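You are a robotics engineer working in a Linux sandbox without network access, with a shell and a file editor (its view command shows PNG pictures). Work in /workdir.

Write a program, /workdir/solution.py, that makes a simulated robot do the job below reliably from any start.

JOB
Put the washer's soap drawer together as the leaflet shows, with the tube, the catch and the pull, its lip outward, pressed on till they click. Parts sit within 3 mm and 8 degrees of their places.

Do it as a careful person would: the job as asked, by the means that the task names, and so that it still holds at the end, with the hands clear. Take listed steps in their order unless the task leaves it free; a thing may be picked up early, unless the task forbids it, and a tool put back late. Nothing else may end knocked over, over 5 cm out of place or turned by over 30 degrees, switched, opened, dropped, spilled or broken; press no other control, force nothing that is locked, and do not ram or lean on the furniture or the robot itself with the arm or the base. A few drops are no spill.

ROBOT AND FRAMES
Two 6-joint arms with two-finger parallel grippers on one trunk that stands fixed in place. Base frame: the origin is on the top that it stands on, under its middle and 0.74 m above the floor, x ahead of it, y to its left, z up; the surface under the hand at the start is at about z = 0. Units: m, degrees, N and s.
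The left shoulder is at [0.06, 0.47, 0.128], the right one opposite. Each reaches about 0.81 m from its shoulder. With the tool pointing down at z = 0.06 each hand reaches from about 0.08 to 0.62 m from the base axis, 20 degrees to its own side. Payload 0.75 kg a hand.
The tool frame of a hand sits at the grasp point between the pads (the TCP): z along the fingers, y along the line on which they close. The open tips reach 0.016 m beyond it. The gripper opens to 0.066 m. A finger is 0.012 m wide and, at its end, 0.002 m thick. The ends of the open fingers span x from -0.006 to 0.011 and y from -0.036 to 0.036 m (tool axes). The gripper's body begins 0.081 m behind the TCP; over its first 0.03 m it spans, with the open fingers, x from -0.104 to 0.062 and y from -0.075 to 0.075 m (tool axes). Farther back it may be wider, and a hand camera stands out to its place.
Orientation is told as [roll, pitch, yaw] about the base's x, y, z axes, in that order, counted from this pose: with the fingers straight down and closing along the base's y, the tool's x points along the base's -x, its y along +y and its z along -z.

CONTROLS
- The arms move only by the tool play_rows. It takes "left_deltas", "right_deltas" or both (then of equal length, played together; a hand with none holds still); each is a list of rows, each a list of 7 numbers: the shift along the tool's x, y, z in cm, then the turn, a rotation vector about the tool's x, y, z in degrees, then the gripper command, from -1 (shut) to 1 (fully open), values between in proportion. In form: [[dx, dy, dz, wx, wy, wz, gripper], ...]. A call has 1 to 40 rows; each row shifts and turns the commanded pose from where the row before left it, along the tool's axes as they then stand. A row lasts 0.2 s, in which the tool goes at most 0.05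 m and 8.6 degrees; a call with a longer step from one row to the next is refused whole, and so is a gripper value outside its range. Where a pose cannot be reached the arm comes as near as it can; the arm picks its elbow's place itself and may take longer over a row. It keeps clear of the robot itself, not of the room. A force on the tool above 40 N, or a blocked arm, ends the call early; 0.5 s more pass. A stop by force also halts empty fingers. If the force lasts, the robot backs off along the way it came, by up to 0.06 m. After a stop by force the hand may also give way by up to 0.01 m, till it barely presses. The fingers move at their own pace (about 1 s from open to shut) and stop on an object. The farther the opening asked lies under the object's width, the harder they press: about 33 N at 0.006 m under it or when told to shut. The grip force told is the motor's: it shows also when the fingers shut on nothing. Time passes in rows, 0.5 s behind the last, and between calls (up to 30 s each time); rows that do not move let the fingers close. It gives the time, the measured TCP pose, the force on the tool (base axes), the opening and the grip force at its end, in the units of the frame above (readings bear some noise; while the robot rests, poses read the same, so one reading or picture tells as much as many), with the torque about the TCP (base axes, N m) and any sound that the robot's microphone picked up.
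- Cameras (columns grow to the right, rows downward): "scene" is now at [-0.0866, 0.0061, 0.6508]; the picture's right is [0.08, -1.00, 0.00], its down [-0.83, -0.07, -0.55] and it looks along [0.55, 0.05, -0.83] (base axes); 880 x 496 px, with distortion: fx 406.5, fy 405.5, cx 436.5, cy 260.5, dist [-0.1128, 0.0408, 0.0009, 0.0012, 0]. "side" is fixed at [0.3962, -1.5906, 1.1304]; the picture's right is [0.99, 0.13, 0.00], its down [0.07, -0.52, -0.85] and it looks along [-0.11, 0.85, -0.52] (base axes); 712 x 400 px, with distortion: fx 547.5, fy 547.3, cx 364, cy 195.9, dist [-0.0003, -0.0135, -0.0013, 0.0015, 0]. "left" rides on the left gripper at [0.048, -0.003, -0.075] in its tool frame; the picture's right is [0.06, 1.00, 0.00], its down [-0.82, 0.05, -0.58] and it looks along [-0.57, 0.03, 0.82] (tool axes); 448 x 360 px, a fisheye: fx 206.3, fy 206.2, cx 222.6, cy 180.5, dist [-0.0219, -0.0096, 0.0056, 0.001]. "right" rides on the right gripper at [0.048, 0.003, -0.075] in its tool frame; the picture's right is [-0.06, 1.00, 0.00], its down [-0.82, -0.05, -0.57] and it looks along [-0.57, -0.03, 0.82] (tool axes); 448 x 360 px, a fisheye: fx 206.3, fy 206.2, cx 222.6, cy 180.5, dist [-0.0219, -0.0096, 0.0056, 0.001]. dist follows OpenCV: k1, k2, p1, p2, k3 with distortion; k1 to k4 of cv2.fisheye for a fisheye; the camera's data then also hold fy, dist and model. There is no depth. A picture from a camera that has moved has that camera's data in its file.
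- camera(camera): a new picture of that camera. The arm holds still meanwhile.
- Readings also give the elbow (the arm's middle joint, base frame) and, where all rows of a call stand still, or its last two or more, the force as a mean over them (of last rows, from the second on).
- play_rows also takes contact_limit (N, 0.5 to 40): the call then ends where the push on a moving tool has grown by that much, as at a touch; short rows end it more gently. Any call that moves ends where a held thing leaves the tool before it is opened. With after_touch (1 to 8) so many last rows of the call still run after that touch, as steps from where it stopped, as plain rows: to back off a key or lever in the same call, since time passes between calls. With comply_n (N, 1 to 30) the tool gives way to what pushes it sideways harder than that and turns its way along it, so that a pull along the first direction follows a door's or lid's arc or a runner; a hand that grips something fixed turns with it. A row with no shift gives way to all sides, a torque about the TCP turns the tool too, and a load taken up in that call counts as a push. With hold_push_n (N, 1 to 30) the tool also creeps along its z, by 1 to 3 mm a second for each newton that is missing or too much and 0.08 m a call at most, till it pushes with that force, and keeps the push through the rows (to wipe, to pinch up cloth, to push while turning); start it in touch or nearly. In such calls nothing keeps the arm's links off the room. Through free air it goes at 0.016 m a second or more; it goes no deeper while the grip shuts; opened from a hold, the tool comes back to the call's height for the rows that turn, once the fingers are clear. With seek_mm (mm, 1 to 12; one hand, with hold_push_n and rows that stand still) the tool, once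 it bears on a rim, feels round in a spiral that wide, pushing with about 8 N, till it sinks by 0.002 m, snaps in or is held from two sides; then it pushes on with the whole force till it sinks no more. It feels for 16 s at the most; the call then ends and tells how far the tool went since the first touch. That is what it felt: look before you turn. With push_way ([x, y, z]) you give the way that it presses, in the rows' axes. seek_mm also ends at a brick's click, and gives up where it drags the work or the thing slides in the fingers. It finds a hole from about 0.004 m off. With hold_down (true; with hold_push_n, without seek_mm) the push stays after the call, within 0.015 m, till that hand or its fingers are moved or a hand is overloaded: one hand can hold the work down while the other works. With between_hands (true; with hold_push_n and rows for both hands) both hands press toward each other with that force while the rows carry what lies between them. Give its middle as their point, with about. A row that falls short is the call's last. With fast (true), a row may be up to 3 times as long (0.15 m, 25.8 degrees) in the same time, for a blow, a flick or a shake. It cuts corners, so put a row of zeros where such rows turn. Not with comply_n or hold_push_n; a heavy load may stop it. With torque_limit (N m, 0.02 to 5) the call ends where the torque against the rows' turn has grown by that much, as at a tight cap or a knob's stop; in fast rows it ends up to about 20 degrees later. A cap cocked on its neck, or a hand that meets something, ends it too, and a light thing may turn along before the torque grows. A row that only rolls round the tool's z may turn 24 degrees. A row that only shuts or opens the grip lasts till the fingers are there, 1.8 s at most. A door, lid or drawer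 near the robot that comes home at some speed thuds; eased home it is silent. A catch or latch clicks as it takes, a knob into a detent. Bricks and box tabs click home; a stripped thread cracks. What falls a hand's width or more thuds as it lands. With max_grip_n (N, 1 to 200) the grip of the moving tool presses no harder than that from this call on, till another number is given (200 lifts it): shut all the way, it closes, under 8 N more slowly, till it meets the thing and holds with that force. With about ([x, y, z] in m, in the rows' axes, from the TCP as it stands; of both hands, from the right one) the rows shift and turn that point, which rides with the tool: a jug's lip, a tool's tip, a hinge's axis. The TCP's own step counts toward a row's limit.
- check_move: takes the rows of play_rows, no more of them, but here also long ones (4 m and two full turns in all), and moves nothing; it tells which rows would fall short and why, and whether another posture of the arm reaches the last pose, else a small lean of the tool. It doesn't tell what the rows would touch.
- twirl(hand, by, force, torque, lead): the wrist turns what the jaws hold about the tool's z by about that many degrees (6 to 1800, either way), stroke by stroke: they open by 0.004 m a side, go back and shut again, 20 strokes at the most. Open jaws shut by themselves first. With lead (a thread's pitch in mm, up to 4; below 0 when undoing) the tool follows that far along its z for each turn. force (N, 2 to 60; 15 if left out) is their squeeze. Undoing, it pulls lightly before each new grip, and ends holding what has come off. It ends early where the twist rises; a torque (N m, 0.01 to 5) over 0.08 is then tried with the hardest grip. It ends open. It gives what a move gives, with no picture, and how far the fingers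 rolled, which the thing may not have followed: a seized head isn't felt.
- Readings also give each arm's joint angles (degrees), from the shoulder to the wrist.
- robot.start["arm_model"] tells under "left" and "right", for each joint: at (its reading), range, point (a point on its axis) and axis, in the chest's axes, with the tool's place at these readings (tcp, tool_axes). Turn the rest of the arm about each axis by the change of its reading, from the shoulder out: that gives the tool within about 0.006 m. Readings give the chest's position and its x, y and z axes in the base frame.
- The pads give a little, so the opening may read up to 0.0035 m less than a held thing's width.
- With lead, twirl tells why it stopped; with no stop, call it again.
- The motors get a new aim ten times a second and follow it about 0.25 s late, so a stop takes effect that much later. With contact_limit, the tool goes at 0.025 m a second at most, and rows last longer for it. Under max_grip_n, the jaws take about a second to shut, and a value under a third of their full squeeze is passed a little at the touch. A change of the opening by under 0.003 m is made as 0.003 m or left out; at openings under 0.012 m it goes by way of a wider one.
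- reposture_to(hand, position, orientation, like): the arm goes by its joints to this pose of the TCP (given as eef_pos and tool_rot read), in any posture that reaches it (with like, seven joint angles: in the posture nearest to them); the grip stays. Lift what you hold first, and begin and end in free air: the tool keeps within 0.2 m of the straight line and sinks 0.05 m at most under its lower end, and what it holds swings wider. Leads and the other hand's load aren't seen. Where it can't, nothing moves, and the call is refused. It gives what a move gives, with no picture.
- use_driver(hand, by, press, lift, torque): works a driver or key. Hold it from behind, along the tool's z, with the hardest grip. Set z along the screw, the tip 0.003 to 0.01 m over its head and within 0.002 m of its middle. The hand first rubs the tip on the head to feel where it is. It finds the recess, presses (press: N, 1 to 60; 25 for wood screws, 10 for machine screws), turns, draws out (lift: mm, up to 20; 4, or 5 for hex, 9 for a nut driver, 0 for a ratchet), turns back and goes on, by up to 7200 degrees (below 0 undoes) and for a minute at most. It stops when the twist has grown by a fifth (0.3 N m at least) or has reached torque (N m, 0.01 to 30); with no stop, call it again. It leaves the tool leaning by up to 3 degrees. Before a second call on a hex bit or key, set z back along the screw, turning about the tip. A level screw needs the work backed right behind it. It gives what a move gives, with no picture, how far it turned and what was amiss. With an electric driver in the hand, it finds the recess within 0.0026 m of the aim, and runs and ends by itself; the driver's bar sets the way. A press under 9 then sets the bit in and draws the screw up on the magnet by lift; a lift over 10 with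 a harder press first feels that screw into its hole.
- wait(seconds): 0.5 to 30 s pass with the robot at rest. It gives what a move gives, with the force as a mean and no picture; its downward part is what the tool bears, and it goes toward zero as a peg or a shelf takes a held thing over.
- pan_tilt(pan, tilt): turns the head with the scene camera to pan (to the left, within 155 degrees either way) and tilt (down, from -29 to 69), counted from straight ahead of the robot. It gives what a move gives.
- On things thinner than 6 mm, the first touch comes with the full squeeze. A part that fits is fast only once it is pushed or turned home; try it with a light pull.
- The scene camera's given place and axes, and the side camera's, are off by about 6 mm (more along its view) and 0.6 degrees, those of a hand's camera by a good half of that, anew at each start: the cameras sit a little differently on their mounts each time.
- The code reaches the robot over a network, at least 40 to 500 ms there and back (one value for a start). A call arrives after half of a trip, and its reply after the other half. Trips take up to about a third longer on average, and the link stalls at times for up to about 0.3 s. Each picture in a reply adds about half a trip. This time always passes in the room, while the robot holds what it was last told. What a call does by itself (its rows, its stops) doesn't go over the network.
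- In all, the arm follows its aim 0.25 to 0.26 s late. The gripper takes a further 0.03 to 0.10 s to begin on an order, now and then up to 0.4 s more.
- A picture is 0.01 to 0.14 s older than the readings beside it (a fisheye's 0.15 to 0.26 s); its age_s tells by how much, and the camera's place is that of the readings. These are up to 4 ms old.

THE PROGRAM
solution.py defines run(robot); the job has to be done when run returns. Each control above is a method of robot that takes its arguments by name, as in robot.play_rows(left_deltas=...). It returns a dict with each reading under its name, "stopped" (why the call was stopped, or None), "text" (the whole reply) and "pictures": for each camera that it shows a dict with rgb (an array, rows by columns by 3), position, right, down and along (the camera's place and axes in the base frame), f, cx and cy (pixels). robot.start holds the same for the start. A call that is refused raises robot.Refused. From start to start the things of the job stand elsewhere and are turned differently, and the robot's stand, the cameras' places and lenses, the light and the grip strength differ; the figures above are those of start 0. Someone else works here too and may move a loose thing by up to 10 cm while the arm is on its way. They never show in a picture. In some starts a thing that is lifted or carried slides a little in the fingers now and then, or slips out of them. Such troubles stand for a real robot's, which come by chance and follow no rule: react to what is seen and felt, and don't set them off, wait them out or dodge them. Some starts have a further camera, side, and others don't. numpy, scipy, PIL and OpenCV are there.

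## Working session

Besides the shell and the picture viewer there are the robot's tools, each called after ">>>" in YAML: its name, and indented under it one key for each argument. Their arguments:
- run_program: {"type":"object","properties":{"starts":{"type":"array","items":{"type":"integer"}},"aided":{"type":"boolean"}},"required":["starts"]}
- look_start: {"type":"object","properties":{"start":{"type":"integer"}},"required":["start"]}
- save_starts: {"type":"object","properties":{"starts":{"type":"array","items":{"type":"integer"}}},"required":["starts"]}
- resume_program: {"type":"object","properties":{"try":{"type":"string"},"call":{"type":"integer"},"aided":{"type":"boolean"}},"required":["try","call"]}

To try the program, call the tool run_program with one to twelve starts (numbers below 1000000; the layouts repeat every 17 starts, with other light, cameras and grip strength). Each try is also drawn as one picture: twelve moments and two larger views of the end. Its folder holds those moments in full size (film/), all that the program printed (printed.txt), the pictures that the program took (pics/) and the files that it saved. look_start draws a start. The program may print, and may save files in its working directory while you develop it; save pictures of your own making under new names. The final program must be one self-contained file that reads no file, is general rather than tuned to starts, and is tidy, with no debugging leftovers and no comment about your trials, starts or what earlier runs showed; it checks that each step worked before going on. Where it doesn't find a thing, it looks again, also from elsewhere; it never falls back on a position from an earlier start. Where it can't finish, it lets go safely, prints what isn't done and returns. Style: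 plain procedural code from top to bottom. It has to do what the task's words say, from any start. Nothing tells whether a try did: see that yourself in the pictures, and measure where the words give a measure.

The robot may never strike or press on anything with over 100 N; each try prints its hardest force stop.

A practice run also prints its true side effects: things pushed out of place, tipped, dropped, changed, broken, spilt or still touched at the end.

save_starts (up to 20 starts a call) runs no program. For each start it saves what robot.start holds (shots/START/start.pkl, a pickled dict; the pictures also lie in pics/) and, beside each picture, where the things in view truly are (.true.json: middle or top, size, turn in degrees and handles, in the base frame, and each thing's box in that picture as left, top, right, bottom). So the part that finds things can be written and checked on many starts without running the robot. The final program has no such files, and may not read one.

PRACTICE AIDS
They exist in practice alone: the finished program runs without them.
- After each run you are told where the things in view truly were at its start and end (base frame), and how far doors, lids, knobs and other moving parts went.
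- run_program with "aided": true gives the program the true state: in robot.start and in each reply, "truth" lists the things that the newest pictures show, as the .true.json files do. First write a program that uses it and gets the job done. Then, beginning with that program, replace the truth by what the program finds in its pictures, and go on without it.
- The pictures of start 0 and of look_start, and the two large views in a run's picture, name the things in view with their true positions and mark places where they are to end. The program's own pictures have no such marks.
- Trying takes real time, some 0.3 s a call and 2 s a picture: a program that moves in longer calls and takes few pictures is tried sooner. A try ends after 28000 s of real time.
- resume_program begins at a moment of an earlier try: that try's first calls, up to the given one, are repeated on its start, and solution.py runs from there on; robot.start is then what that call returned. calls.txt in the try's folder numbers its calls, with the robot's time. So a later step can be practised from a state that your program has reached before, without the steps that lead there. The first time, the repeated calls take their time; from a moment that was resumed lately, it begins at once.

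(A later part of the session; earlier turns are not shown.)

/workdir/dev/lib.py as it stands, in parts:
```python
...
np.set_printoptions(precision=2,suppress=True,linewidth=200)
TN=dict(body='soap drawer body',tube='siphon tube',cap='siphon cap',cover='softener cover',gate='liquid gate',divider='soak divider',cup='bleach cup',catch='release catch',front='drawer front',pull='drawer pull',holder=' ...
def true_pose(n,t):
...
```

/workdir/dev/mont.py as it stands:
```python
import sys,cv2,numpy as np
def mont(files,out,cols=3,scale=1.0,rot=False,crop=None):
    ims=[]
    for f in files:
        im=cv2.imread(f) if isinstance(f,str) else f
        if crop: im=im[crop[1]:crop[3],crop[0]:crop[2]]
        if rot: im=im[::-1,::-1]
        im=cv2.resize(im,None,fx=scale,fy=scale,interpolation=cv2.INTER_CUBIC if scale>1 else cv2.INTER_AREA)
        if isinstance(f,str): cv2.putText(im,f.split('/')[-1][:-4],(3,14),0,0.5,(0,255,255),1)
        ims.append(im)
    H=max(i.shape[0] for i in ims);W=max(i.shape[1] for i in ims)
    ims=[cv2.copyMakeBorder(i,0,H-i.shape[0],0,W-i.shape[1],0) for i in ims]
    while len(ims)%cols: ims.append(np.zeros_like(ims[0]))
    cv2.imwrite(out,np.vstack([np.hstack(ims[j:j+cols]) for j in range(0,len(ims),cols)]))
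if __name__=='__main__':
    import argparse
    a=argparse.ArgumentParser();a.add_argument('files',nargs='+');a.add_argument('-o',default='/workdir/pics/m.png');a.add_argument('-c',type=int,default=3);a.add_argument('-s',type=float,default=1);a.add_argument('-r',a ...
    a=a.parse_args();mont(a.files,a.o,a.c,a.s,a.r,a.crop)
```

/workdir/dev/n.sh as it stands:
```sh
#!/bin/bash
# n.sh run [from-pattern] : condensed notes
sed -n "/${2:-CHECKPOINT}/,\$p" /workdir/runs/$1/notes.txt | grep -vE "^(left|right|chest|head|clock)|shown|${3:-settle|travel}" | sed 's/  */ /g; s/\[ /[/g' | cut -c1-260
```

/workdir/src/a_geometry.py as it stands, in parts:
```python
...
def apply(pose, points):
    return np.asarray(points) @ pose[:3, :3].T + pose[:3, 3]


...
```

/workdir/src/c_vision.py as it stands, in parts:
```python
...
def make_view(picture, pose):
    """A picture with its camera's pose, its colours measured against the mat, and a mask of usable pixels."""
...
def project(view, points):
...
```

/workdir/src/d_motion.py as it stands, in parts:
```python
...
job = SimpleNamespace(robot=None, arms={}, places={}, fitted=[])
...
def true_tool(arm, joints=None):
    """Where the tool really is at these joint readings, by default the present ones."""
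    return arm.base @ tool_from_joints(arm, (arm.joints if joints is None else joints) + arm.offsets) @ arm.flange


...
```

```bash
cd /workdir; dev/n.sh 020_start13 "CHECKPOINT" "travel|run up|sight|miss|gripped|body fits|lower|settle" | cut -c1-230
```

```text
[54 110s] CHECKPOINT 54 tube
[54 110s] STAND tube right 1.97 [0.11 -0.14 0. ] [63.44 38.67 91.21 25.64 85.25 -148.11] [107.7 26.65 116.48 -57.05 65.88 -39.94]
[68 140s] hold tube [-0.15 -0.17 -0.14 0.02 -0.96 -0.06] 14.50 0.92
[70 146s] hold tube [0.34 -0.14 -0.06 -0.02 -0.82 -0.15] 14.50 0.89
[79 158s] put down [1.43 -1.98 0.44 -2.21 -0.91 -0.81]
[81 161s] CHECKPOINT 81 tube stood
[81 161s] PLAN tube right 0.04 0.00 180
[95 184s] hold tube [-0. -0.01 -0.18 -0.24 1.06 -0.02] 14.70 0.99
[97 188s] hold tube [0.08 0.03 -0.27 0.04 -0.11 -0.01] 14.70 1.00
[97 188s] body False [-0.44 0.38 -0.42 -0. -0.29 -0.41] 0.94
[101 194s] hold tube [0.38 -0.27 -0.37 0.71 0.12 -0.09] 14.70 0.94
[101 194s] body True [0.31 -0.53 0.64 0.17 -0.13 -0.28] 0.83
[106 200s] hover [0.19 -0.56 13.6 0.11 0.01 0.17]
[110 204s] peck 0.40 [0.04 -0.09 4.4 0.24 0.05 0.2 ] [0.9 1.2 1.9] TRUE [0.42 37.66] z[0.008, 0.048] tilt 1 yaw -75.0 body [0.261, 0.001] -91.0
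[111 204s] hold tube [-0.34 -0.28 -0.37 0.86 1.21 -0.08] 14.70 0.88
[114 208s] down 2.22 [-0.58 0.25 1.22 0.31 0.36 0.21] [-0.6 -0.3 10.2] TRUE [0.41 38.66] z[0.005, 0.045] tilt 1 yaw -75.0 body [0.261, 0.001] -91.0
[115 208s] hold tube [-0.36 -0.24 -0.28 0.7 1.57 -0.05] 14.70 0.81
[116 209s] press 0 [-1.54 0.67 0.96 0.52 0.7 0.22] [-0.8 -1.6 14.7] TRUE [-0.59 38.64] z[0.005, 0.045] tilt 0 yaw -76.0 body [0.261, 0.001] -91.0
[117 210s] press 1 [-2.83 1.02 0.8 0.65 1.09 0.22] [-1.1 -3.4 14.1] TRUE [-0.59 38.64] z[0.005, 0.045] tilt 2 yaw -76.0 body [0.261, 0.001] -91.0
[118 211s] REPLY play_rows ['heard: snap'] ['stopped', 'text', 'clock', 'heard', 'truth', 'pictures']
[118 211s] press 2 [-3.76 1.67 -0.68 0.75 1.26 0.23] [-1.4 -4.2 18.1] TRUE [0. 38.65] z[0.004, 0.044] tilt 0 yaw -77.0 body [0.262, 0.002] -90.0
[119 212s] press 3 [-4.7 2.11 -1.16 0.85 1.44 0.14] [-1.5 -4.6 19.8] TRUE [0. 38.65] z[0.004, 0.044] tilt 0 yaw -76.0 body [0.262, 0.003] -90.0
[120 213s] press 4 [-5.9 2.79 -2.33 1.01 1.69 0.14] [-2.5 -4.3 21.5] TRUE [0. 37.65] z[0.004, 0.044] tilt 0 yaw -76.0 body [0.263, 0.004] -90.0
[121 214s] eased [-5.59 2.59 -2.53 1.01 1.69 0.14] [0.6 -0.4 -2.1]
[122 214s] hold tube [0.36 -0.3 0.35 0.5 2.05 -0.04] 14.70 0.55
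[126 219s] body False [-3.39 1.77 -1.06 0.01 -0.19 0.46] 0.96
[126 219s] seated tube [1.87 0.97 0.91 0.73 -1.89 0.04] 0.92 TRUE [1. 37.65] z[0.004, 0.044] tilt 0 yaw -77.0 body [0.263, 0.004] -90.0
[126 219s] CHECKPOINT 126 front
[126 219s] PLAN front left 0.10 0.00 0
[140 245s] hold front [-0.22 0.03 0.53 0. -0.97 -0.05] 12.60 0.90
[142 249s] hold front [-2.45 0.04 3.7 -0.18 0.34 0.01] 12.60 0.93
[142 249s] body False [-3.37 -3.19 1. -0.04 0.13 -0.07] 1.00
[146 255s] hold front [-2.3 0.05 3.34 -0.08 0.62 0.08] 12.60 0.93
[146 255s] body True [0.39 0.54 -0.12 -0. 0.06 0. ] 0.97
[151 262s] hover [0.35 -0.04 45.89 0.1 0.01 0.13]
[155 266s] peck -0.20 [-0.07 0.02 35.8 0.09 0.01 0.11] [0.2 -0.4 0.5] TRUE [-1. -88.35] z[0.033, 0.099] tilt 1 yaw 0.0 body [0.263, 0.004] -90.0
[156 266s] hold front [-2.2 0.06 3.27 0.01 0.64 0.09] 12.60 0.90
[165 275s] down 2.44 [1.52 0.19 1.44 0.15 -0.4 0.13] [0.7 0. 13.9] TRUE [-0. -87.35] z[0.0, 0.063] tilt 0 yaw 0.0 body [0.262, 0.003] -90.0
[166 275s] hold front [-2.18 0.08 2.88 -0.07 0.25 0.11] 12.60 0.96
[170 280s] body False [0.53 -0.52 -0.53 0.09 0.24 0.26] 0.86
[170 280s] seated front [-0.84 1.3 -3.2 3.28 -0.15 0.08] 0.98 TRUE [-0. -87.35] z[0.0, 0.063] tilt 0 yaw 0.0 body [0.263, 0.003] -90.0
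[170 280s] CHECKPOINT 170 pull
[170 280s] PLAN pull left 0.22 0.00 0
[183 301s] hold pull [-0.39 0.04 -0.69 0.16 -0.47 0.11] 18.40 1.00
[185 307s] hold pull [0.01 -0.15 1.03 0.32 -0.22 -0. ] 18.40 1.00
[185 307s] body False [-0.07 1.41 -1.83 0.06 0.1 0.07] 0.91
[189 314s] hold pull [-0.03 -0.21 1.3 0.31 -0.5 -0.03] 18.40 1.00
[189 314s] body True [0.24 0.56 1.12 0.09 0.09 -0.24] 0.88
[193 319s] hover [-0.47 -0.32 9.62 -0.19 0.28 -0.08]
[198 324s] REPLY play_rows ['heard: snap'] ['stopped', 'text', 'clock', 'heard', 'truth', 'pictures']
[199 325s] peck 2.02 [0.51 0.06 2.02 -0.13 -0.33 -0.01] [-1. 1.6 11.8] TRUE [-0. -89.35] z[0.056, 0.071] tilt 1 yaw 0.0 body [0.263, 0.003] -90.0
[200 325s] hold pull [-0.04 -0.21 1.28 0.26 -0.5 -0.02] 18.40 1.00
[202 327s] down 2.94 [1.22 0.11 1.94 0.04 -0.94 -0.01] [-0.3 2. 16.2] TRUE [1. -89.35] z[0.056, 0.07] tilt 1 yaw 0.0 body [0.263, 0.003] -90.0
[203 327s] hold pull [-0.01 -0.21 1.19 0.14 -0.06 -0.01] 18.40 1.00
[204 328s] press 0 [1.32 0.09 1.89 0.02 -1.24 -0.02] [-0.8 3.8 19.3] TRUE [1. -89.35] z[0.056, 0.07] tilt 1 yaw 0.0 body [0.263, 0.003] -90.0
[205 330s] press 1 [2.39 0.54 1.62 0.19 -1.75 -0.02] [-0.9 5.2 22.8] TRUE [1. -89.35] z[0.056, 0.07] tilt 1 yaw 0.0 body [0.263, 0.002] -90.0
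[206 330s] press 2 [4.56 0.76 1.05 0.26 -2.26 -0.02] [-3. 4.9 26. ] TRUE [1. -90.35] z[0.056, 0.07] tilt 0 yaw 0.0 body [0.264, 0.001] -90.0
[207 332s] press 3 [6.47 1.12 0.27 0.43 -2.87 -0.02] [-1.1 4.9 28.7] TRUE [-0.66 -90.35] z[0.056, 0.07] tilt 0 yaw -1.0 body [0.265, -0.001] -89.0
[208 333s] press 4 [6.57 1.12 -0.13 0.43 -2.87 -0.02] [-2.3 8.3 28.8] TRUE [-0.66 -90.35] z[0.056, 0.07] tilt 0 yaw -1.0 body [0.265, -0.001] -89.0
[209 334s] eased [6.57 1.16 0.07 0.53 -2.87 -0.02] [-0.5 0.7 -0.8]
[210 334s] hold pull [0.24 -0.22 -0.39 0.02 2.08 -0.28] 18.40 0.96
[214 338s] body False [3.53 1.21 -0.1 0.02 0.04 0.91] 0.90
[214 338s] seated pull [0.24 -1.26 1.29 5.72 0.89 -0.83] 1.00 TRUE [-0.66 -90.35] z[0.056, 0.07] tilt 0 yaw -1.0 body [0.265, -0.001] -89.0
[214 338s] CHECKPOINT 214 catch
[214 338s] STAND catch left 1.53 [0.1 0.12 0.01] [-81.41 54.49 53.13 -12.96 73.14 -73.59] [-77.87 27.32 100.78 -12.38 57.39 -46.92]
[228 359s] hold catch [-0.86 0.01 0.09 -0.01 1.09 0.12] 25.10 0.98
[230 362s] hold catch [-0.16 -0.09 0.21 -0. 0.45 -0.07] 25.10 0.92
[238 373s] put down [-0.33 0.17 0.12 -0.24 0.04 0.61]
[240 376s] CHECKPOINT 240 catch stood
[240 376s] STAND catch left 1.98 [0.09 0.14 0. ] [-107.62 25.21 116.73 54.65 49.41 55.34] [-54.83 27.33 119.29 -62.78 58.5 144.25]
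[254 399s] hold catch [-0.51 0.12 -0.27 -0.22 0.46 1.12] 25.30 0.81
[256 405s] hold catch [-0.04 0. 0.17 -0.01 0.37 0.11] 25.30 0.97
[264 416s] put down [1.17 -0.73 1.74 -2.35 -1.2 -0.71]
[266 418s] CHECKPOINT 266 catch stood
[266 418s] PLAN catch left 1.55 0.00 0
[283 443s] hold catch [-0.49 0.08 0.02 -0.16 0.1 0.41] 14.50 0.92
[285 447s] hold catch [0.13 -0. -0.14 -0.13 -0.36 0.4 ] 14.50 0.95
[285 447s] body False [0.07 0.21 -1.17 0.04 0.15 -0.04] 0.87
[289 454s] hold catch [-0.28 -0.12 0.31 0.2 1.21 -0.09] 14.50 0.95
[289 454s] body True [-0.43 -2.59 0.65 -0.01 0.02 -0.13] 0.61
[293 459s] hover [0.19 0.23 12.51 -0.24 0.22 -0.19]
[300 466s] peck 0.83 [0.52 0.97 2.83 0.13 -0.3 -0.11] [1.3 -2.1 9.9] TRUE [0.47 88.65] z[0.035, 0.055] tilt 1 yaw 0.0 body [0.264, -0.001] -89.0
[301 466s] hold catch [0.44 0.05 -1.01 -0.2 2.62 0.5 ] 14.50 0.91
[303 469s] down 3.55 [0.56 1.18 2.55 0.4 -0.82 -0.12] [1.2 0.4 14.9] TRUE [0.47 88.65] z[0.035, 0.055] tilt 1 yaw 0.0 body [0.264, -0.001] -89.0
[304 469s] hold catch [0.34 -0.07 -0.92 -0.18 2.7 0.06] 14.50 0.94
[305 470s] press 0 [0.6 1.26 2.4 0.59 -1.13 -0.12] [0.5 2. 17.3] TRUE [0.47 88.65] z[0.035, 0.055] tilt 1 yaw 0.0 body [0.264, -0.001] -89.0
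[306 471s] press 1 [0.75 1.33 2.36 0.77 -1.44 -0.12] [0.5 3.2 18. ] TRUE [0.47 88.65] z[0.035, 0.055] tilt 1 yaw 0.0 body [0.264, -0.001] -89.0
[307 472s] REPLY play_rows ['heard: snap'] ['stopped', 'text', 'clock', 'heard', 'truth', 'pictures']
[307 472s] press 2 [0.75 1.33 2.26 0.77 -1.44 -0.12] [-2.1 4.3 22.7] TRUE [0.47 88.65] z[0.035, 0.055] tilt 1 yaw 0.0 body [0.264, -0.001] -89.0
[308 473s] press 3 [1.6 1.51 2.31 0.95 -1.75 -0.11] [-2.5 3.8 26.1] TRUE [1.47 88.64] z[0.035, 0.055] tilt 1 yaw 0.0 body [0.265, -0.001] -89.0
[309 474s] REPLY play_rows ['heard: pop'] ['stopped', 'text', 'clock', 'heard', 'truth', 'pictures']
[309 474s] press 4 [4.8 3.44 2.2 1.31 -2.57 -0.1 ] [-1.9 4.2 27. ] TRUE [0. 88.65] z[0.035, 0.055] tilt 1 yaw 1.0 body [0.266, -0.004] -90.0
[310 475s] eased [4.64 3.52 3.16 1.49 -2.88 -0.09] [-0.5 0.3 2.5]
[311 475s] hold catch [0.29 0.08 -0.45 0.01 3.97 -0.38] 14.50 0.86
[315 480s] body False [3.19 4.3 0.49 0.07 0.1 -0.41] 0.87
[315 480s] seated catch [0.04 0.31 1.09 1.5 0.3 0.6 ] 0.98 TRUE [0. 88.65] z[0.035, 0.055] tilt 0 yaw 1.0 body [0.266, -0.004] -90.0
```

View /workdir/runs/020_start13/film.png

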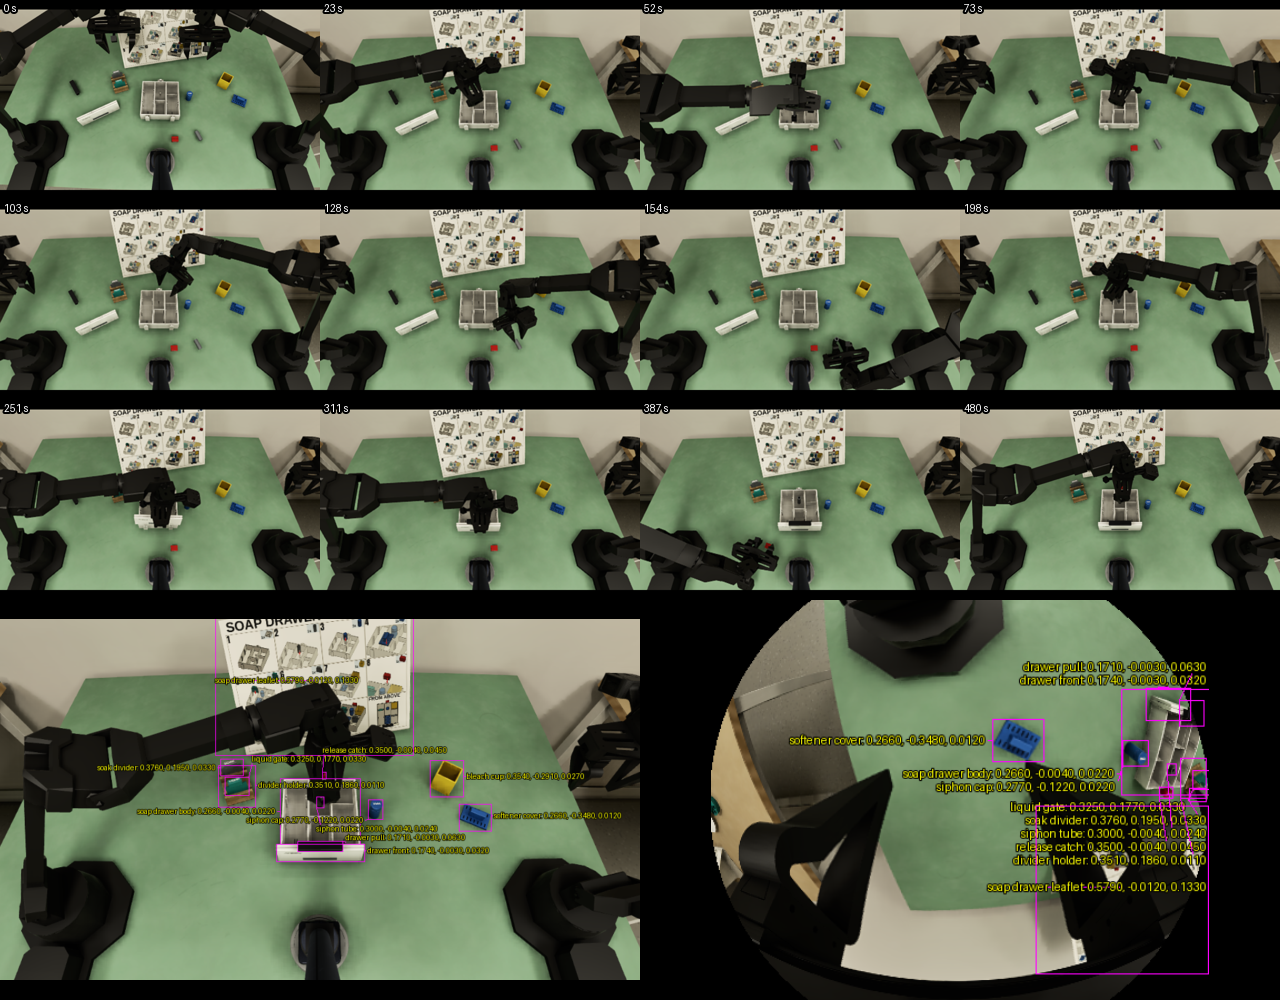

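```bash
cd /workdir; dev/n.sh 020_start5 "CHECKPOINT" "travel|run up|sight|miss|body fits|lower|settle|File|\^" | cut -c1-230; echo; dev/n.sh 020_start1 "CHECKPOINT" "travel|run up|sight|miss|gripped|body fits|lower|settle|hold|File|\^" | cut -c1-200
```

```text
[54 106s] CHECKPOINT 54 tube
[54 106s] STAND tube right 0.24 [0.19 -0.23 0.01] [60.06 10.79 122.91 5.06 47.48 -52.43] [63.23 11.33 122.21 4.8 47.78 -89.07]
[65 130s] gripped 14.50 15.00 [0.21 0.08 0.36 0.12 0.17 0.2 ]
[67 131s] hold tube [-0.15 -0.09 -0.48 0.05 -0.72 0.59] 14.50 0.73
[69 134s] hold tube [0.03 0.05 -0.35 0.04 -0.48 -0.3 ] 14.50 0.74
[77 144s] put down [-0.69 0.43 0.41 0.19 0.03 -0.14]
[79 147s] CHECKPOINT 79 tube stood
[79 147s] STAND tube right 1.05 [0.17 -0.2 0. ] [91.35 27.24 115.05 -34.93 71.93 143.99] [45.95 34.97 96.72 29.94 88.08 22.85]
[91 170s] gripped 14.50 15.00 [-0.03 -0.85 0.67 0.24 -0.31 -0.13]
[93 171s] hold tube [-0.27 -0.01 -0.16 -0.23 -1.29 -0.51] 14.50 0.81
[95 177s] hold tube [-0.11 -0.28 0.04 0.17 1.15 0.24] 14.50 0.88
[103 187s] put down [0.16 -0.16 1.27 -0.49 0.65 0.6 ]
[105 190s] CHECKPOINT 105 tube stood
[105 190s] PLAN tube right 0.07 0.00 210
[116 212s] gripped 14.70 15.00 [0.98 -0.05 1.16 0.07 -0.1 -0.03]
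[118 214s] hold tube [-0.81 -0.11 -0.35 0.05 1.44 0.01] 14.70 0.98
[120 217s] hold tube [0.14 0.04 -0.4 -0.16 -0.05 0.01] 14.70 0.90
[120 217s] body False [0.29 -0.6 -0.49 -0.1 0.26 -1.18] 0.84
[124 223s] hold tube [0.28 -0.35 -0.2 0.62 0.21 0.03] 14.50 0.82
[124 223s] body True [0.26 0.9 0.57 0. -0.01 0.27] 0.69
[128 228s] hover [0.21 0.02 15.06 0.16 0.06 -0.07]
[133 234s] peck -1.68 [0.25 0.47 2.32 0.27 0.14 0.07] [-0.1 0.6 1.1] TRUE [0.78 38.66] z[0.006, 0.047] tilt 1 yaw -56.0 body [0.154, -0.039] 93.0
[134 234s] hold tube [0.19 -0.18 -0.48 0.67 -0.01 0.02] 14.50 0.80
[137 237s] down 2.03 [1.33 0.09 1.03 0.23 -0.16 0.2 ] [-0.8 -2.2 12.7] TRUE [0.15 37.66] z[0.005, 0.045] tilt 1 yaw -56.0 body [0.154, -0.038] 92.0
[138 237s] hold tube [0.11 -0.25 -0.57 0.66 1.55 0.01] 14.50 0.91
[139 238s] press 0 [1.9 -0.24 0.75 0.24 -0.6 0.25] [-1.2 -2.3 16.9] TRUE [0.15 37.66] z[0.005, 0.045] tilt 2 yaw -56.0 body [0.154, -0.038] 92.0
[140 239s] REPLY play_rows ['heard: snap'] ['stopped', 'text', 'clock', 'heard', 'truth', 'pictures']
[140 239s] press 1 [3.21 -0.71 -0.46 0.24 -0.82 0.27] [-1.6 -5.1 19.2] TRUE [0.15 37.66] z[0.004, 0.044] tilt 1 yaw -57.0 body [0.154, -0.037] 92.0
[141 240s] press 2 [4.47 -0.81 -1.31 0.12 -1.32 0.33] [-0.5 -5.3 22.3] TRUE [0.19 38.66] z[0.004, 0.044] tilt 0 yaw -57.0 body [0.155, -0.036] 92.0
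[142 241s] press 3 [5.63 -1.08 -2.68 0.04 -1.72 0.38] [-0.7 -6.4 23.1] TRUE [-0.81 38.7 ] z[0.004, 0.044] tilt 0 yaw -57.0 body [0.155, -0.035] 92.0
[143 242s] press 4 [6.23 -1.48 -4.26 -0.03 -1.89 0.51] [-0.8 -6.8 23.6] TRUE [-0.81 38.7 ] z[0.004, 0.044] tilt 0 yaw -57.0 body [0.155, -0.035] 92.0
[144 243s] eased [6.29 -1.59 -4.14 -0.08 -1.97 0.62] [-0.7 1. -0.3]
[145 243s] hold tube [0.89 -0.29 0.26 0.45 0.77 0.05] 14.70 0.69
[149 248s] body False [2.99 -1.75 -0.67 -0.1 0.27 -1.02] 0.84
[149 248s] seated tube [-0.73 -0.44 1.01 -1.98 0.66 0.09] 0.94 TRUE [-0.85 37.7 ] z[0.004, 0.044] tilt 0 yaw -57.0 body [0.155, -0.035] 92.0
[149 248s] CHECKPOINT 149 front
[149 248s] PLAN front left 3.18 0.73 0
[161 276s] gripped 12.60 13.80 [-0.42 0.19 0.42 -0.01 -0.2 -0.01]
[163 277s] hold front [-0.2 0.13 -0.08 0.1 -0.99 0.21] 12.60 0.91
[166 287s] hold front [0.96 -0.03 -1.38 -0.11 0.5 -0.04] 12.60 0.87
[166 287s] body False [-0.17 0.33 0.07 -0.02 0.2 0.51] 1.00
[169 303s] REPLY play_rows ['stopped in row 7 (left hand): the held thing left the tool; the commanded pose is now the measured one'] ['stopped', 'text', 'clock', 'stopped in row 7 (left hand)', 'truth', 'pictures']
[169 303s] Traceback (most recent call last):
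 try: _run(_Proxy(robot))
 put_in(plan.arm, name, plan.angle)
 run_up(arm, tool_at(spec.entry), 0.02)
 follow(arm, [goal - swing * share for share in (1.1, 1, 0.8, 0.6, 0.4, 0.2, 0)], 1)
 return play(arm, commands + commands[-1:] * rest)
 raise Setback(reply['stopped'])
<run_path>.Setback: stopped in row 7 (left hand): the held thing left the tool; the commanded pose is now the measured one


[54 123s] CHECKPOINT 54 tube
[54 123s] STAND tube left 0.29 [0.29 0.1 0.01] [-54.53 43.27 72.8 1.92 65.23 -109.58] [-55.76 41.12 76.59 2.2 63.72 -50.93]
[76 172s] put down [-0.98 2.11 -0.02 -0. -0.11 -0.34]
[78 175s] CHECKPOINT 78 tube stood
[78 175s] STAND tube left 3.03 [0.19 0.16 0. ] [-44.56 61.09 47.94 -21.51 98.36 -37.3 ] [-95.04 32.91 107.77 58.06 72.97 -134.97]
[103 223s] put down [1.03 -2.01 0.23 -1.87 0.92 1.48]
[105 226s] CHECKPOINT 105 tube stood
[105 226s] PLAN tube left 0.15 0.00 240
[122 262s] body False [0.41 -0.28 0.81 -0.01 0.12 -0.83] 0.95
[126 269s] body True [-1.02 -0.38 0.28 0.07 -0.17 -0.09] 0.84
[145 297s] hover [-0.65 0.57 15.01 0.31 -0.06 -0.08]
[150 303s] peck -0.49 [-0.43 0.26 3.51 0.3 -0.14 0.09] [0.1 -0.5 0.4] TRUE [-0.57 38.48] z[0.006, 0.047] tilt 2 yaw 328.0 body [0.19, -0.011] -162.0
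[153 306s] down 3.01 [-0.21 0.91 2.01 0.69 -0.17 0.22] [1.1 -1.6 11.5] TRUE [-0.57 38.48] z[0.005, 0.045] tilt 2 yaw 328.0 body [0.19, -0.011] -162.0
[155 308s] press 0 [-0.42 1.69 2.2 1. -0.1 0.13] [-0.4 1.1 13.8] TRUE [-0.57 38.48] z[0.005, 0.045] tilt 0 yaw 329.0 body [0.19, -0.012] -162.0
[156 309s] press 1 [-0.47 2.91 1.61 1.5 -0.13 0.16] [-0.6 2. 16.9] TRUE [-0.57 38.48] z[0.005, 0.045] tilt 1 yaw 329.0 body [0.191, -0.012] -162.0
[157 310s] press 2 [-0.42 4.13 1.11 1.8 -0.06 0.18] [0.2 4.1 18.1] TRUE [-0.26 39.43] z[0.004, 0.045] tilt 3 yaw 329.0 body [0.191, -0.012] -162.0
[158 312s] press 3 [-0.43 4.91 0.92 2. -0.07 0.19] [-0.5 4.2 20.9] TRUE [-0.26 39.43] z[0.004, 0.046] tilt 5 yaw 330.0 body [0.191, -0.012] -162.0
[159 313s] press 4 [-0.43 6.63 -0.17 2.5 -0.11 0.21] [-0.2 4.6 23.5] TRUE [-0.26 39.43] z[0.004, 0.046] tilt 5 yaw 330.0 body [0.191, -0.013] -162.0
[160 314s] eased [-0.02 7.06 0.54 2.7 -0.12 0.12] [1.3 -3.1 2.1]
[165 320s] body False [0.79 3.03 -0.67 -0.02 -0.11 0.17] 0.90
[165 320s] seated tube [1.53 0.18 1.16 -0.11 -1.92 0.05] 0.93 TRUE [-0.57 38.48] z[0.005, 0.045] tilt 0 yaw 329.0 body [0.191, -0.013] -162.0
[165 320s] CHECKPOINT 165 front
[165 320s] PLAN front left 0.43 0.00 0
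[180 348s] body False [-0.45 -0.42 0.14 -0.04 -0.07 -0.02] 0.98
[184 356s] body True [0.16 0.56 0.25 0.01 -0.06 0.22] 0.93
[194 371s] hover [-0.38 -0.3 45.79 0.07 0.07 -0.05]
[199 377s] peck -1.53 [-0.62 -0.48 34.47 0.17 0.09 0.03] [0.9 -0.1 1. ] TRUE [-1.85 -86.73] z[0.027, 0.094] tilt 1 yaw 0.0 body [0.191, -0.013] -161.0
[207 386s] down 6.21 [0.38 1.6 5.21 0.56 0.23 0.42] [0.3 2.2 13.9] TRUE [0.04 -87.38] z[0.0, 0.063] tilt 1 yaw 0.0 body [0.192, -0.014] -161.0
[212 393s] body False [-0.56 0.44 -0.6 0.15 -0.24 0.39] 0.95
[212 393s] seated front [-0.41 2.52 -1.32 3.26 0.92 -0.52] 0.96 TRUE [0.04 -87.38] z[0.0, 0.063] tilt 0 yaw 0.0 body [0.192, -0.014] -161.0
[212 393s] CHECKPOINT 212 pull
[212 393s] PLAN pull left 0.49 0.00 0
[228 422s] body False [-0.2 0.25 0.12 0.02 -0.11 -0.07] 0.97
[232 430s] body True [-0.03 -0.05 0.36 -0.03 -0.06 0.37] 0.84
[236 437s] hover [0.37 -0.13 9.96 -0.05 0.09 0.27]
[240 442s] peck 6.48 [-0.18 1.9 6.48 0.95 -0.07 0.31] [0.3 -0.3 13.5] TRUE [-0.28 -88.32] z[0.063, 0.077] tilt 0 yaw 0.0 body [0.192, -0.014] -161.0
[244 446s] body True [-0.07 0.25 0.16 -0.02 -0.05 -0.07] 0.85
[248 453s] hover [-0.39 0.1 9.5 -0.24 0.02 -0.06]
[253 459s] peck 0.40 [-0.48 0.75 0.4 -0.14 -0.06 -0.01] [-0.7 -0.6 5.6] TRUE [-0.61 -89.27] z[0.057, 0.072] tilt 1 yaw 0.0 body [0.192, -0.014] -161.0
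[255 461s] REPLY play_rows ['heard: snap'] ['stopped', 'text', 'clock', 'heard', 'truth', 'pictures']
[255 461s] down 0.41 [-0.44 0.67 -0.59 -0.05 -0.07 0.1 ] [0.9 1.1 10.5] TRUE [-0.61 -89.27] z[0.056, 0.07] tilt 1 yaw 0.0 body [0.192, -0.014] -161.0
[257 463s] press 0 [-0.38 1.24 -0.67 0.15 -0.09 0.1 ] [0. 1.9 14.2] TRUE [-0.61 -89.27] z[0.056, 0.071] tilt 1 yaw 0.0 body [0.192, -0.015] -161.0
[258 464s] press 1 [-0.47 2.27 -0.73 0.66 -0.03 0.21] [0. 4.9 17.9] TRUE [-0.28 -88.32] z[0.056, 0.071] tilt 1 yaw 0.0 body [0.192, -0.015] -161.0
[259 465s] press 2 [-0.26 3.73 -0.56 1.15 -0.07 0.32] [-1.1 4.7 22. ] TRUE [-0.61 -89.27] z[0.056, 0.071] tilt 1 yaw 0.0 body [0.193, -0.017] -161.0
[260 466s] press 3 [-0.25 5.58 -0.6 1.65 -0.11 0.33] [-0.7 5.7 27.4] TRUE [-0.28 -88.32] z[0.056, 0.071] tilt 1 yaw 0.0 body [0.193, -0.018] -161.0
[261 467s] press 4 [-0.15 7.74 -0.82 2.25 -0.15 0.34] [-1.7 6.6 31.4] TRUE [-0.28 -88.32] z[0.056, 0.071] tilt 1 yaw 0.0 body [0.194, -0.02] -161.0
[262 469s] eased [-0.3 7.2 -0.85 2.05 -0.14 0.23] [0.1 -0.1 -1.6]
[267 475s] body False [0.19 5.43 -0.53 0.18 -0.27 -0.06] 0.87
[267 475s] seated pull [-0.43 -0.44 -1.03 5.45 0.01 -0.28] 1.00 TRUE [-0.32 -91.48] z[0.056, 0.07] tilt 0 yaw 0.0 body [0.194, -0.02] -161.0
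[267 475s] CHECKPOINT 267 catch
[267 475s] STAND catch right 4.02 [0.33 -0.18 0. ] [33.22 23.89 119.77 82.72 17.74 67.65] [27.04 47.28 81.69 32.98 87.02 -140.84]
[288 526s] put down [-1.05 1.15 7.49 -0.71 0.74 0.04]
[290 529s] CHECKPOINT 290 catch stood
[290 529s] PLAN catch right 0.34 0.00 0
[306 563s] body False [-0.34 0.02 -0.72 0.04 -0.2 2.1 ] 0.93
[310 570s] body True [-0.81 -1.22 0.63 0.01 0. -0.28] 0.90
[314 577s] hover [-0.36 0.41 12.45 0.27 -0.08 -0.03]
[319 583s] peck 0.29 [-0.78 0.46 2.29 0.24 0.16 -0.34] [1.5 -1.1 4.9] TRUE [0.19 88.14] z[0.035, 0.055] tilt 1 yaw -1.0 body [0.194, -0.019] -161.0
[322 586s] down 3.18 [-1.26 0.22 2.18 0.03 0.46 -0.28] [-1. -3. 14.7] TRUE [-0.75 88.46] z[0.035, 0.055] tilt 1 yaw -1.0 body [0.194, -0.019] -161.0
[324 588s] press 0 [-1.83 -0.89 2.01 -0.28 0.75 -0.32] [-0.7 -6. 19.8] TRUE [-0.75 88.46] z[0.035, 0.055] tilt 0 yaw -1.0 body [0.194, -0.018] -161.0
[325 589s] REPLY play_rows ['heard: snap'] ['stopped', 'text', 'clock', 'heard', 'truth', 'pictures']
[325 589s] press 1 [-2.26 -1.37 1.13 -0.47 0.94 -0.46] [-1.6 -6.1 25.4] TRUE [0.19 88.14] z[0.034, 0.054] tilt 0 yaw -1.0 body [0.195, -0.017] -161.0
[326 590s] press 2 [-3.06 -2.03 0.86 -0.67 1.13 -0.48] [-2.3 -7.5 28.8] TRUE [0.19 88.14] z[0.034, 0.054] tilt 0 yaw 0.0 body [0.195, -0.016] -161.0
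[327 592s] press 3 [-4.25 -3.23 0.87 -0.98 1.52 -0.52] [-2.8 -8.7 33.3] TRUE [-0.75 88.46] z[0.034, 0.054] tilt 0 yaw 0.0 body [0.195, -0.015] -161.0
[328 593s] REPLY play_rows ['stops so far: 1, the hardest at 42 N', 'stopped in row 2 (right hand): the force on the tool passed its limit at 42 N (the readings are from after the stop); the commanded
[328 593s] Traceback (most recent call last):
 try: _run(_Proxy(robot))
 put_in(plan.arm, name, plan.angle)
 reply = nudge(arm, -4 * MM * UP, 2)
 return play(arm, [joints_from_tool(arm, shift(*move * (row + 1) / rows) @ start) for row in range(rows)], **options)
 raise Setback(reply['stopped'])
<run_path>.Setback: stopped in row 2 (right hand): the force on the tool passed its limit at 42 N (the readings are from after the stop); the commanded pose is now the measured one
```

View /workdir/runs/020_start5/film.png

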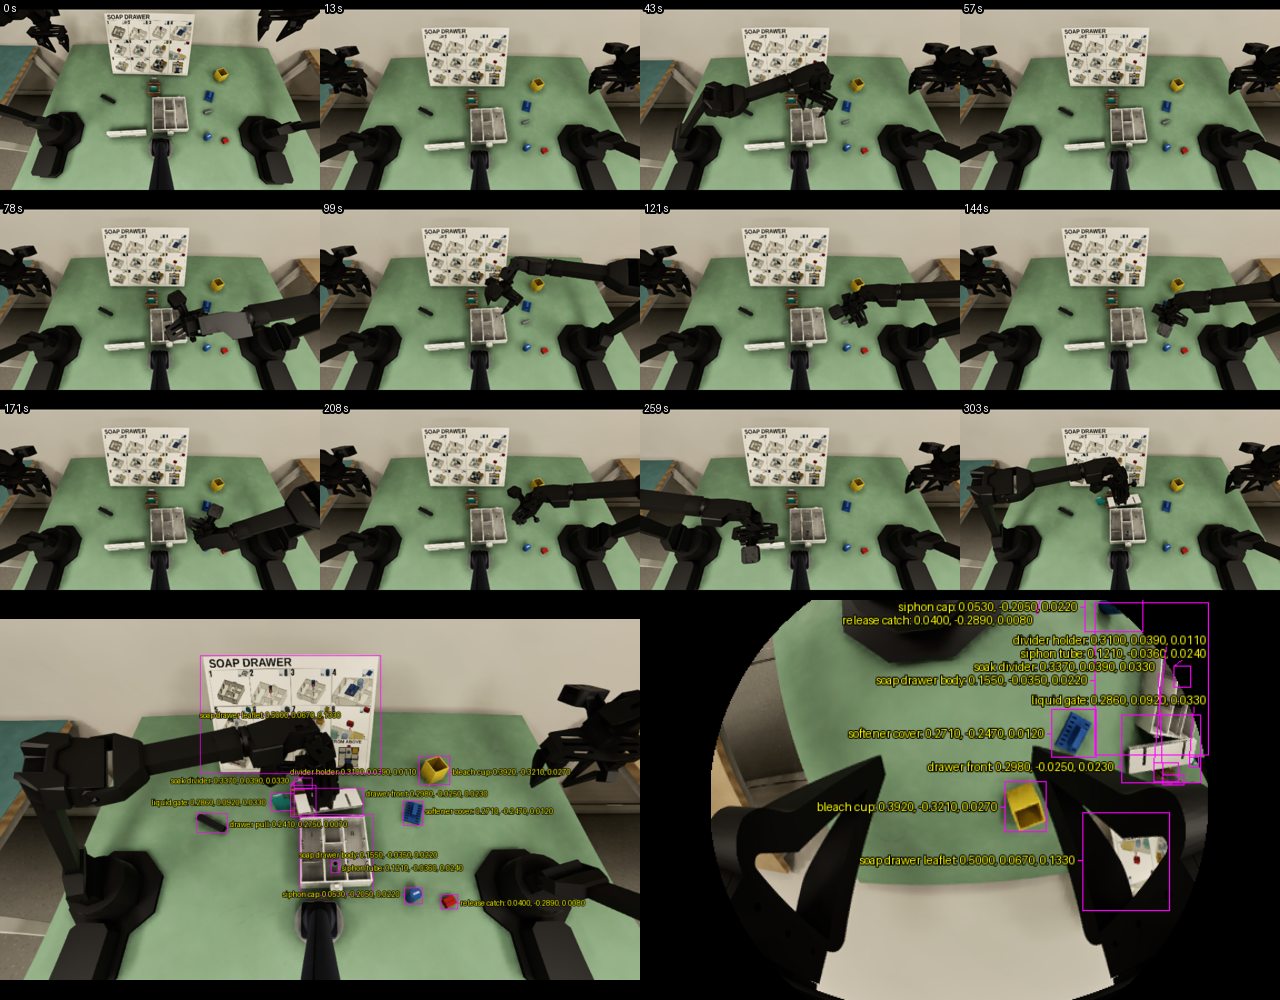

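```bash
cd /workdir; ls runs/020_start5/shown | tail -4; tail -12 runs/020_start5/calls.txt; grep -n "travel\|run up" runs/020_start5/notes.txt | tail -5;  python dev/mont.py $(ls runs/020_start5/shown/* | tail -4 | head -3) $(ls runs/020_start13/shown/* | sed -n '36,38p') -c 3 -s 0.7; grep "shown" runs/020_start13/notes.txt | sed -n '33,40p'
```

```text
041.jpg
042.jpg
043.jpg
044.jpg
158 272.5 s play_rows
159 273.5 s play_rows
160 274.5 s play_rows
161 275.5 s play_rows
162 277.1 s play_rows
163 277.2 s camera
164 286.4 s play_rows
165 287.4 s play_rows
166 287.5 s camera
167 297.4 s play_rows
168 301.2 s play_rows
169 303.0 s play_rows
219:[152 259s] travel left [ 58.04 139.34  92.38] room 20.82 18.82 0.18 24
222:[156 269s] run up [-0.12 -0.27 -0.35  0.07  0.38  0.14]
223:[157 272s] run up [ 0.09 -0.6   0.41 -0.3  -0.29  0.36]
229:[163 277s] travel left [142.44 -32.09 146.1 ] room 20.79 18.73 0.24 40
234:[166 287s] travel left [243.64 -29.39 134.43] room 21.44 19.56 0.18 56
[122 214s] shown 33 hold tube 0.55
[126 219s] shown 34 body 0.96
[126 219s] shown 35 seated tube 0.92
[129 228s] shown 36 sight front 0.98 0.96
[131 233s] shown 37 sight front 0.90 0.94
[140 245s] shown 38 hold front 0.90
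[142 249s] shown 39 hold front 0.93
[142 249s] shown 40 body 1.00
```

View /workdir/pics/m.png

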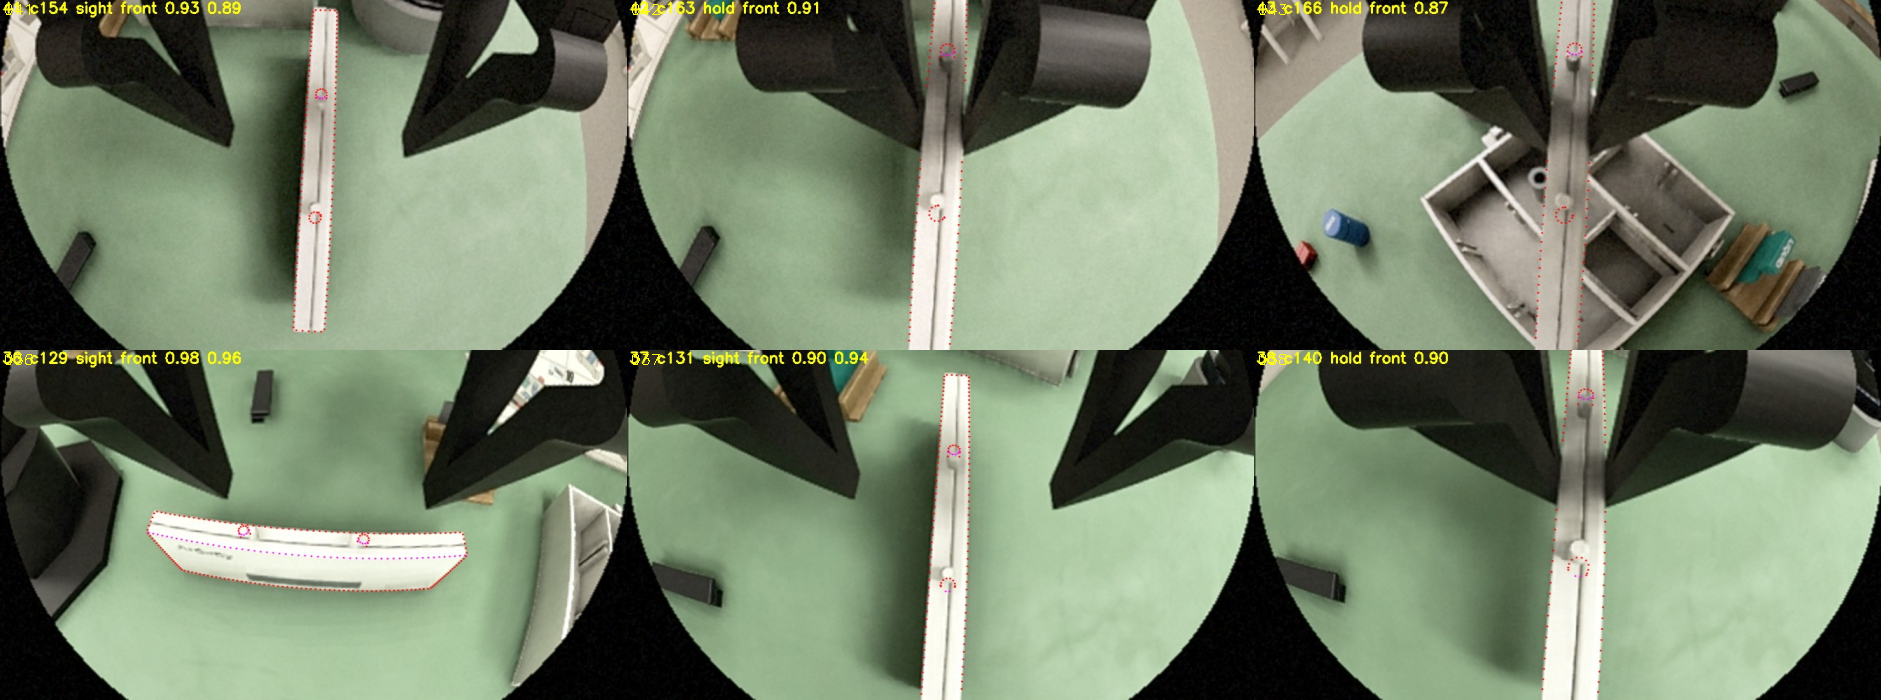

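```bash
cd /workdir; cat > dev/t.py <<'E'
exec(open('/workdir/dev/lib.py').read())
import re
def load(run,n):
    d=pickle.load(open(f'/workdir/runs/{run}/raw/{n:04d}.pkl','rb')); job.arms,job.places,job.fitted=d['arms'],d['places'],d['fitted']
    arm=job.arms[d['cam']]; return d,arm,make_view(d['pic'],true_tool(arm)@arm.mount)
ims=[]
for run in ('012_start5','020_start5','020_start13','020_start1'):
    L=[(int(m[1]),m[2]) for m in re.finditer(r'\[(\d+) \d+s\] shown \d+ ((?:sight|hold) tube)',open(f'runs/{run}/notes.txt').read())]
    row=[]
    for n,t in L[:14]:
        d,arm,v=load(run,n)
        T=true_tool(arm)@arm.hold if t.startswith('hold') else job.places['tube']
        top=apply(T,[0,0,0.04]); c=project(v,apply(T,[0,0,0.028]))
        tr=d['truth']['siphon tube']
        im=cv2.getRectSubPix(d['pic']['rgb'][:,:,::-1].copy(),(80,80),tuple(map(float,c)))
        im=cv2.resize((255*(im/255.)**0.6).astype(np.uint8),(200,200),interpolation=cv2.INTER_CUBIC)
        cv2.putText(im,f'{run[4:]} {n} t{tr["tilt"]}',(2,12),0,0.45,(0,255,255)); row.append(im)
    row=[r for r in row]
    if run.startswith('012'): row=row[:8]
    else: row=row[:2]+row[2:3]+row[4:6]+row[-6:-3] if len(row)>=14 and run!='020_start13' else row[:8]
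    ims+=row+[np.zeros_like(row[0])]*(8-len(row))
mont(ims,'pics/m.png',8)
E
python dev/t.py
```

```text
(no output)
```

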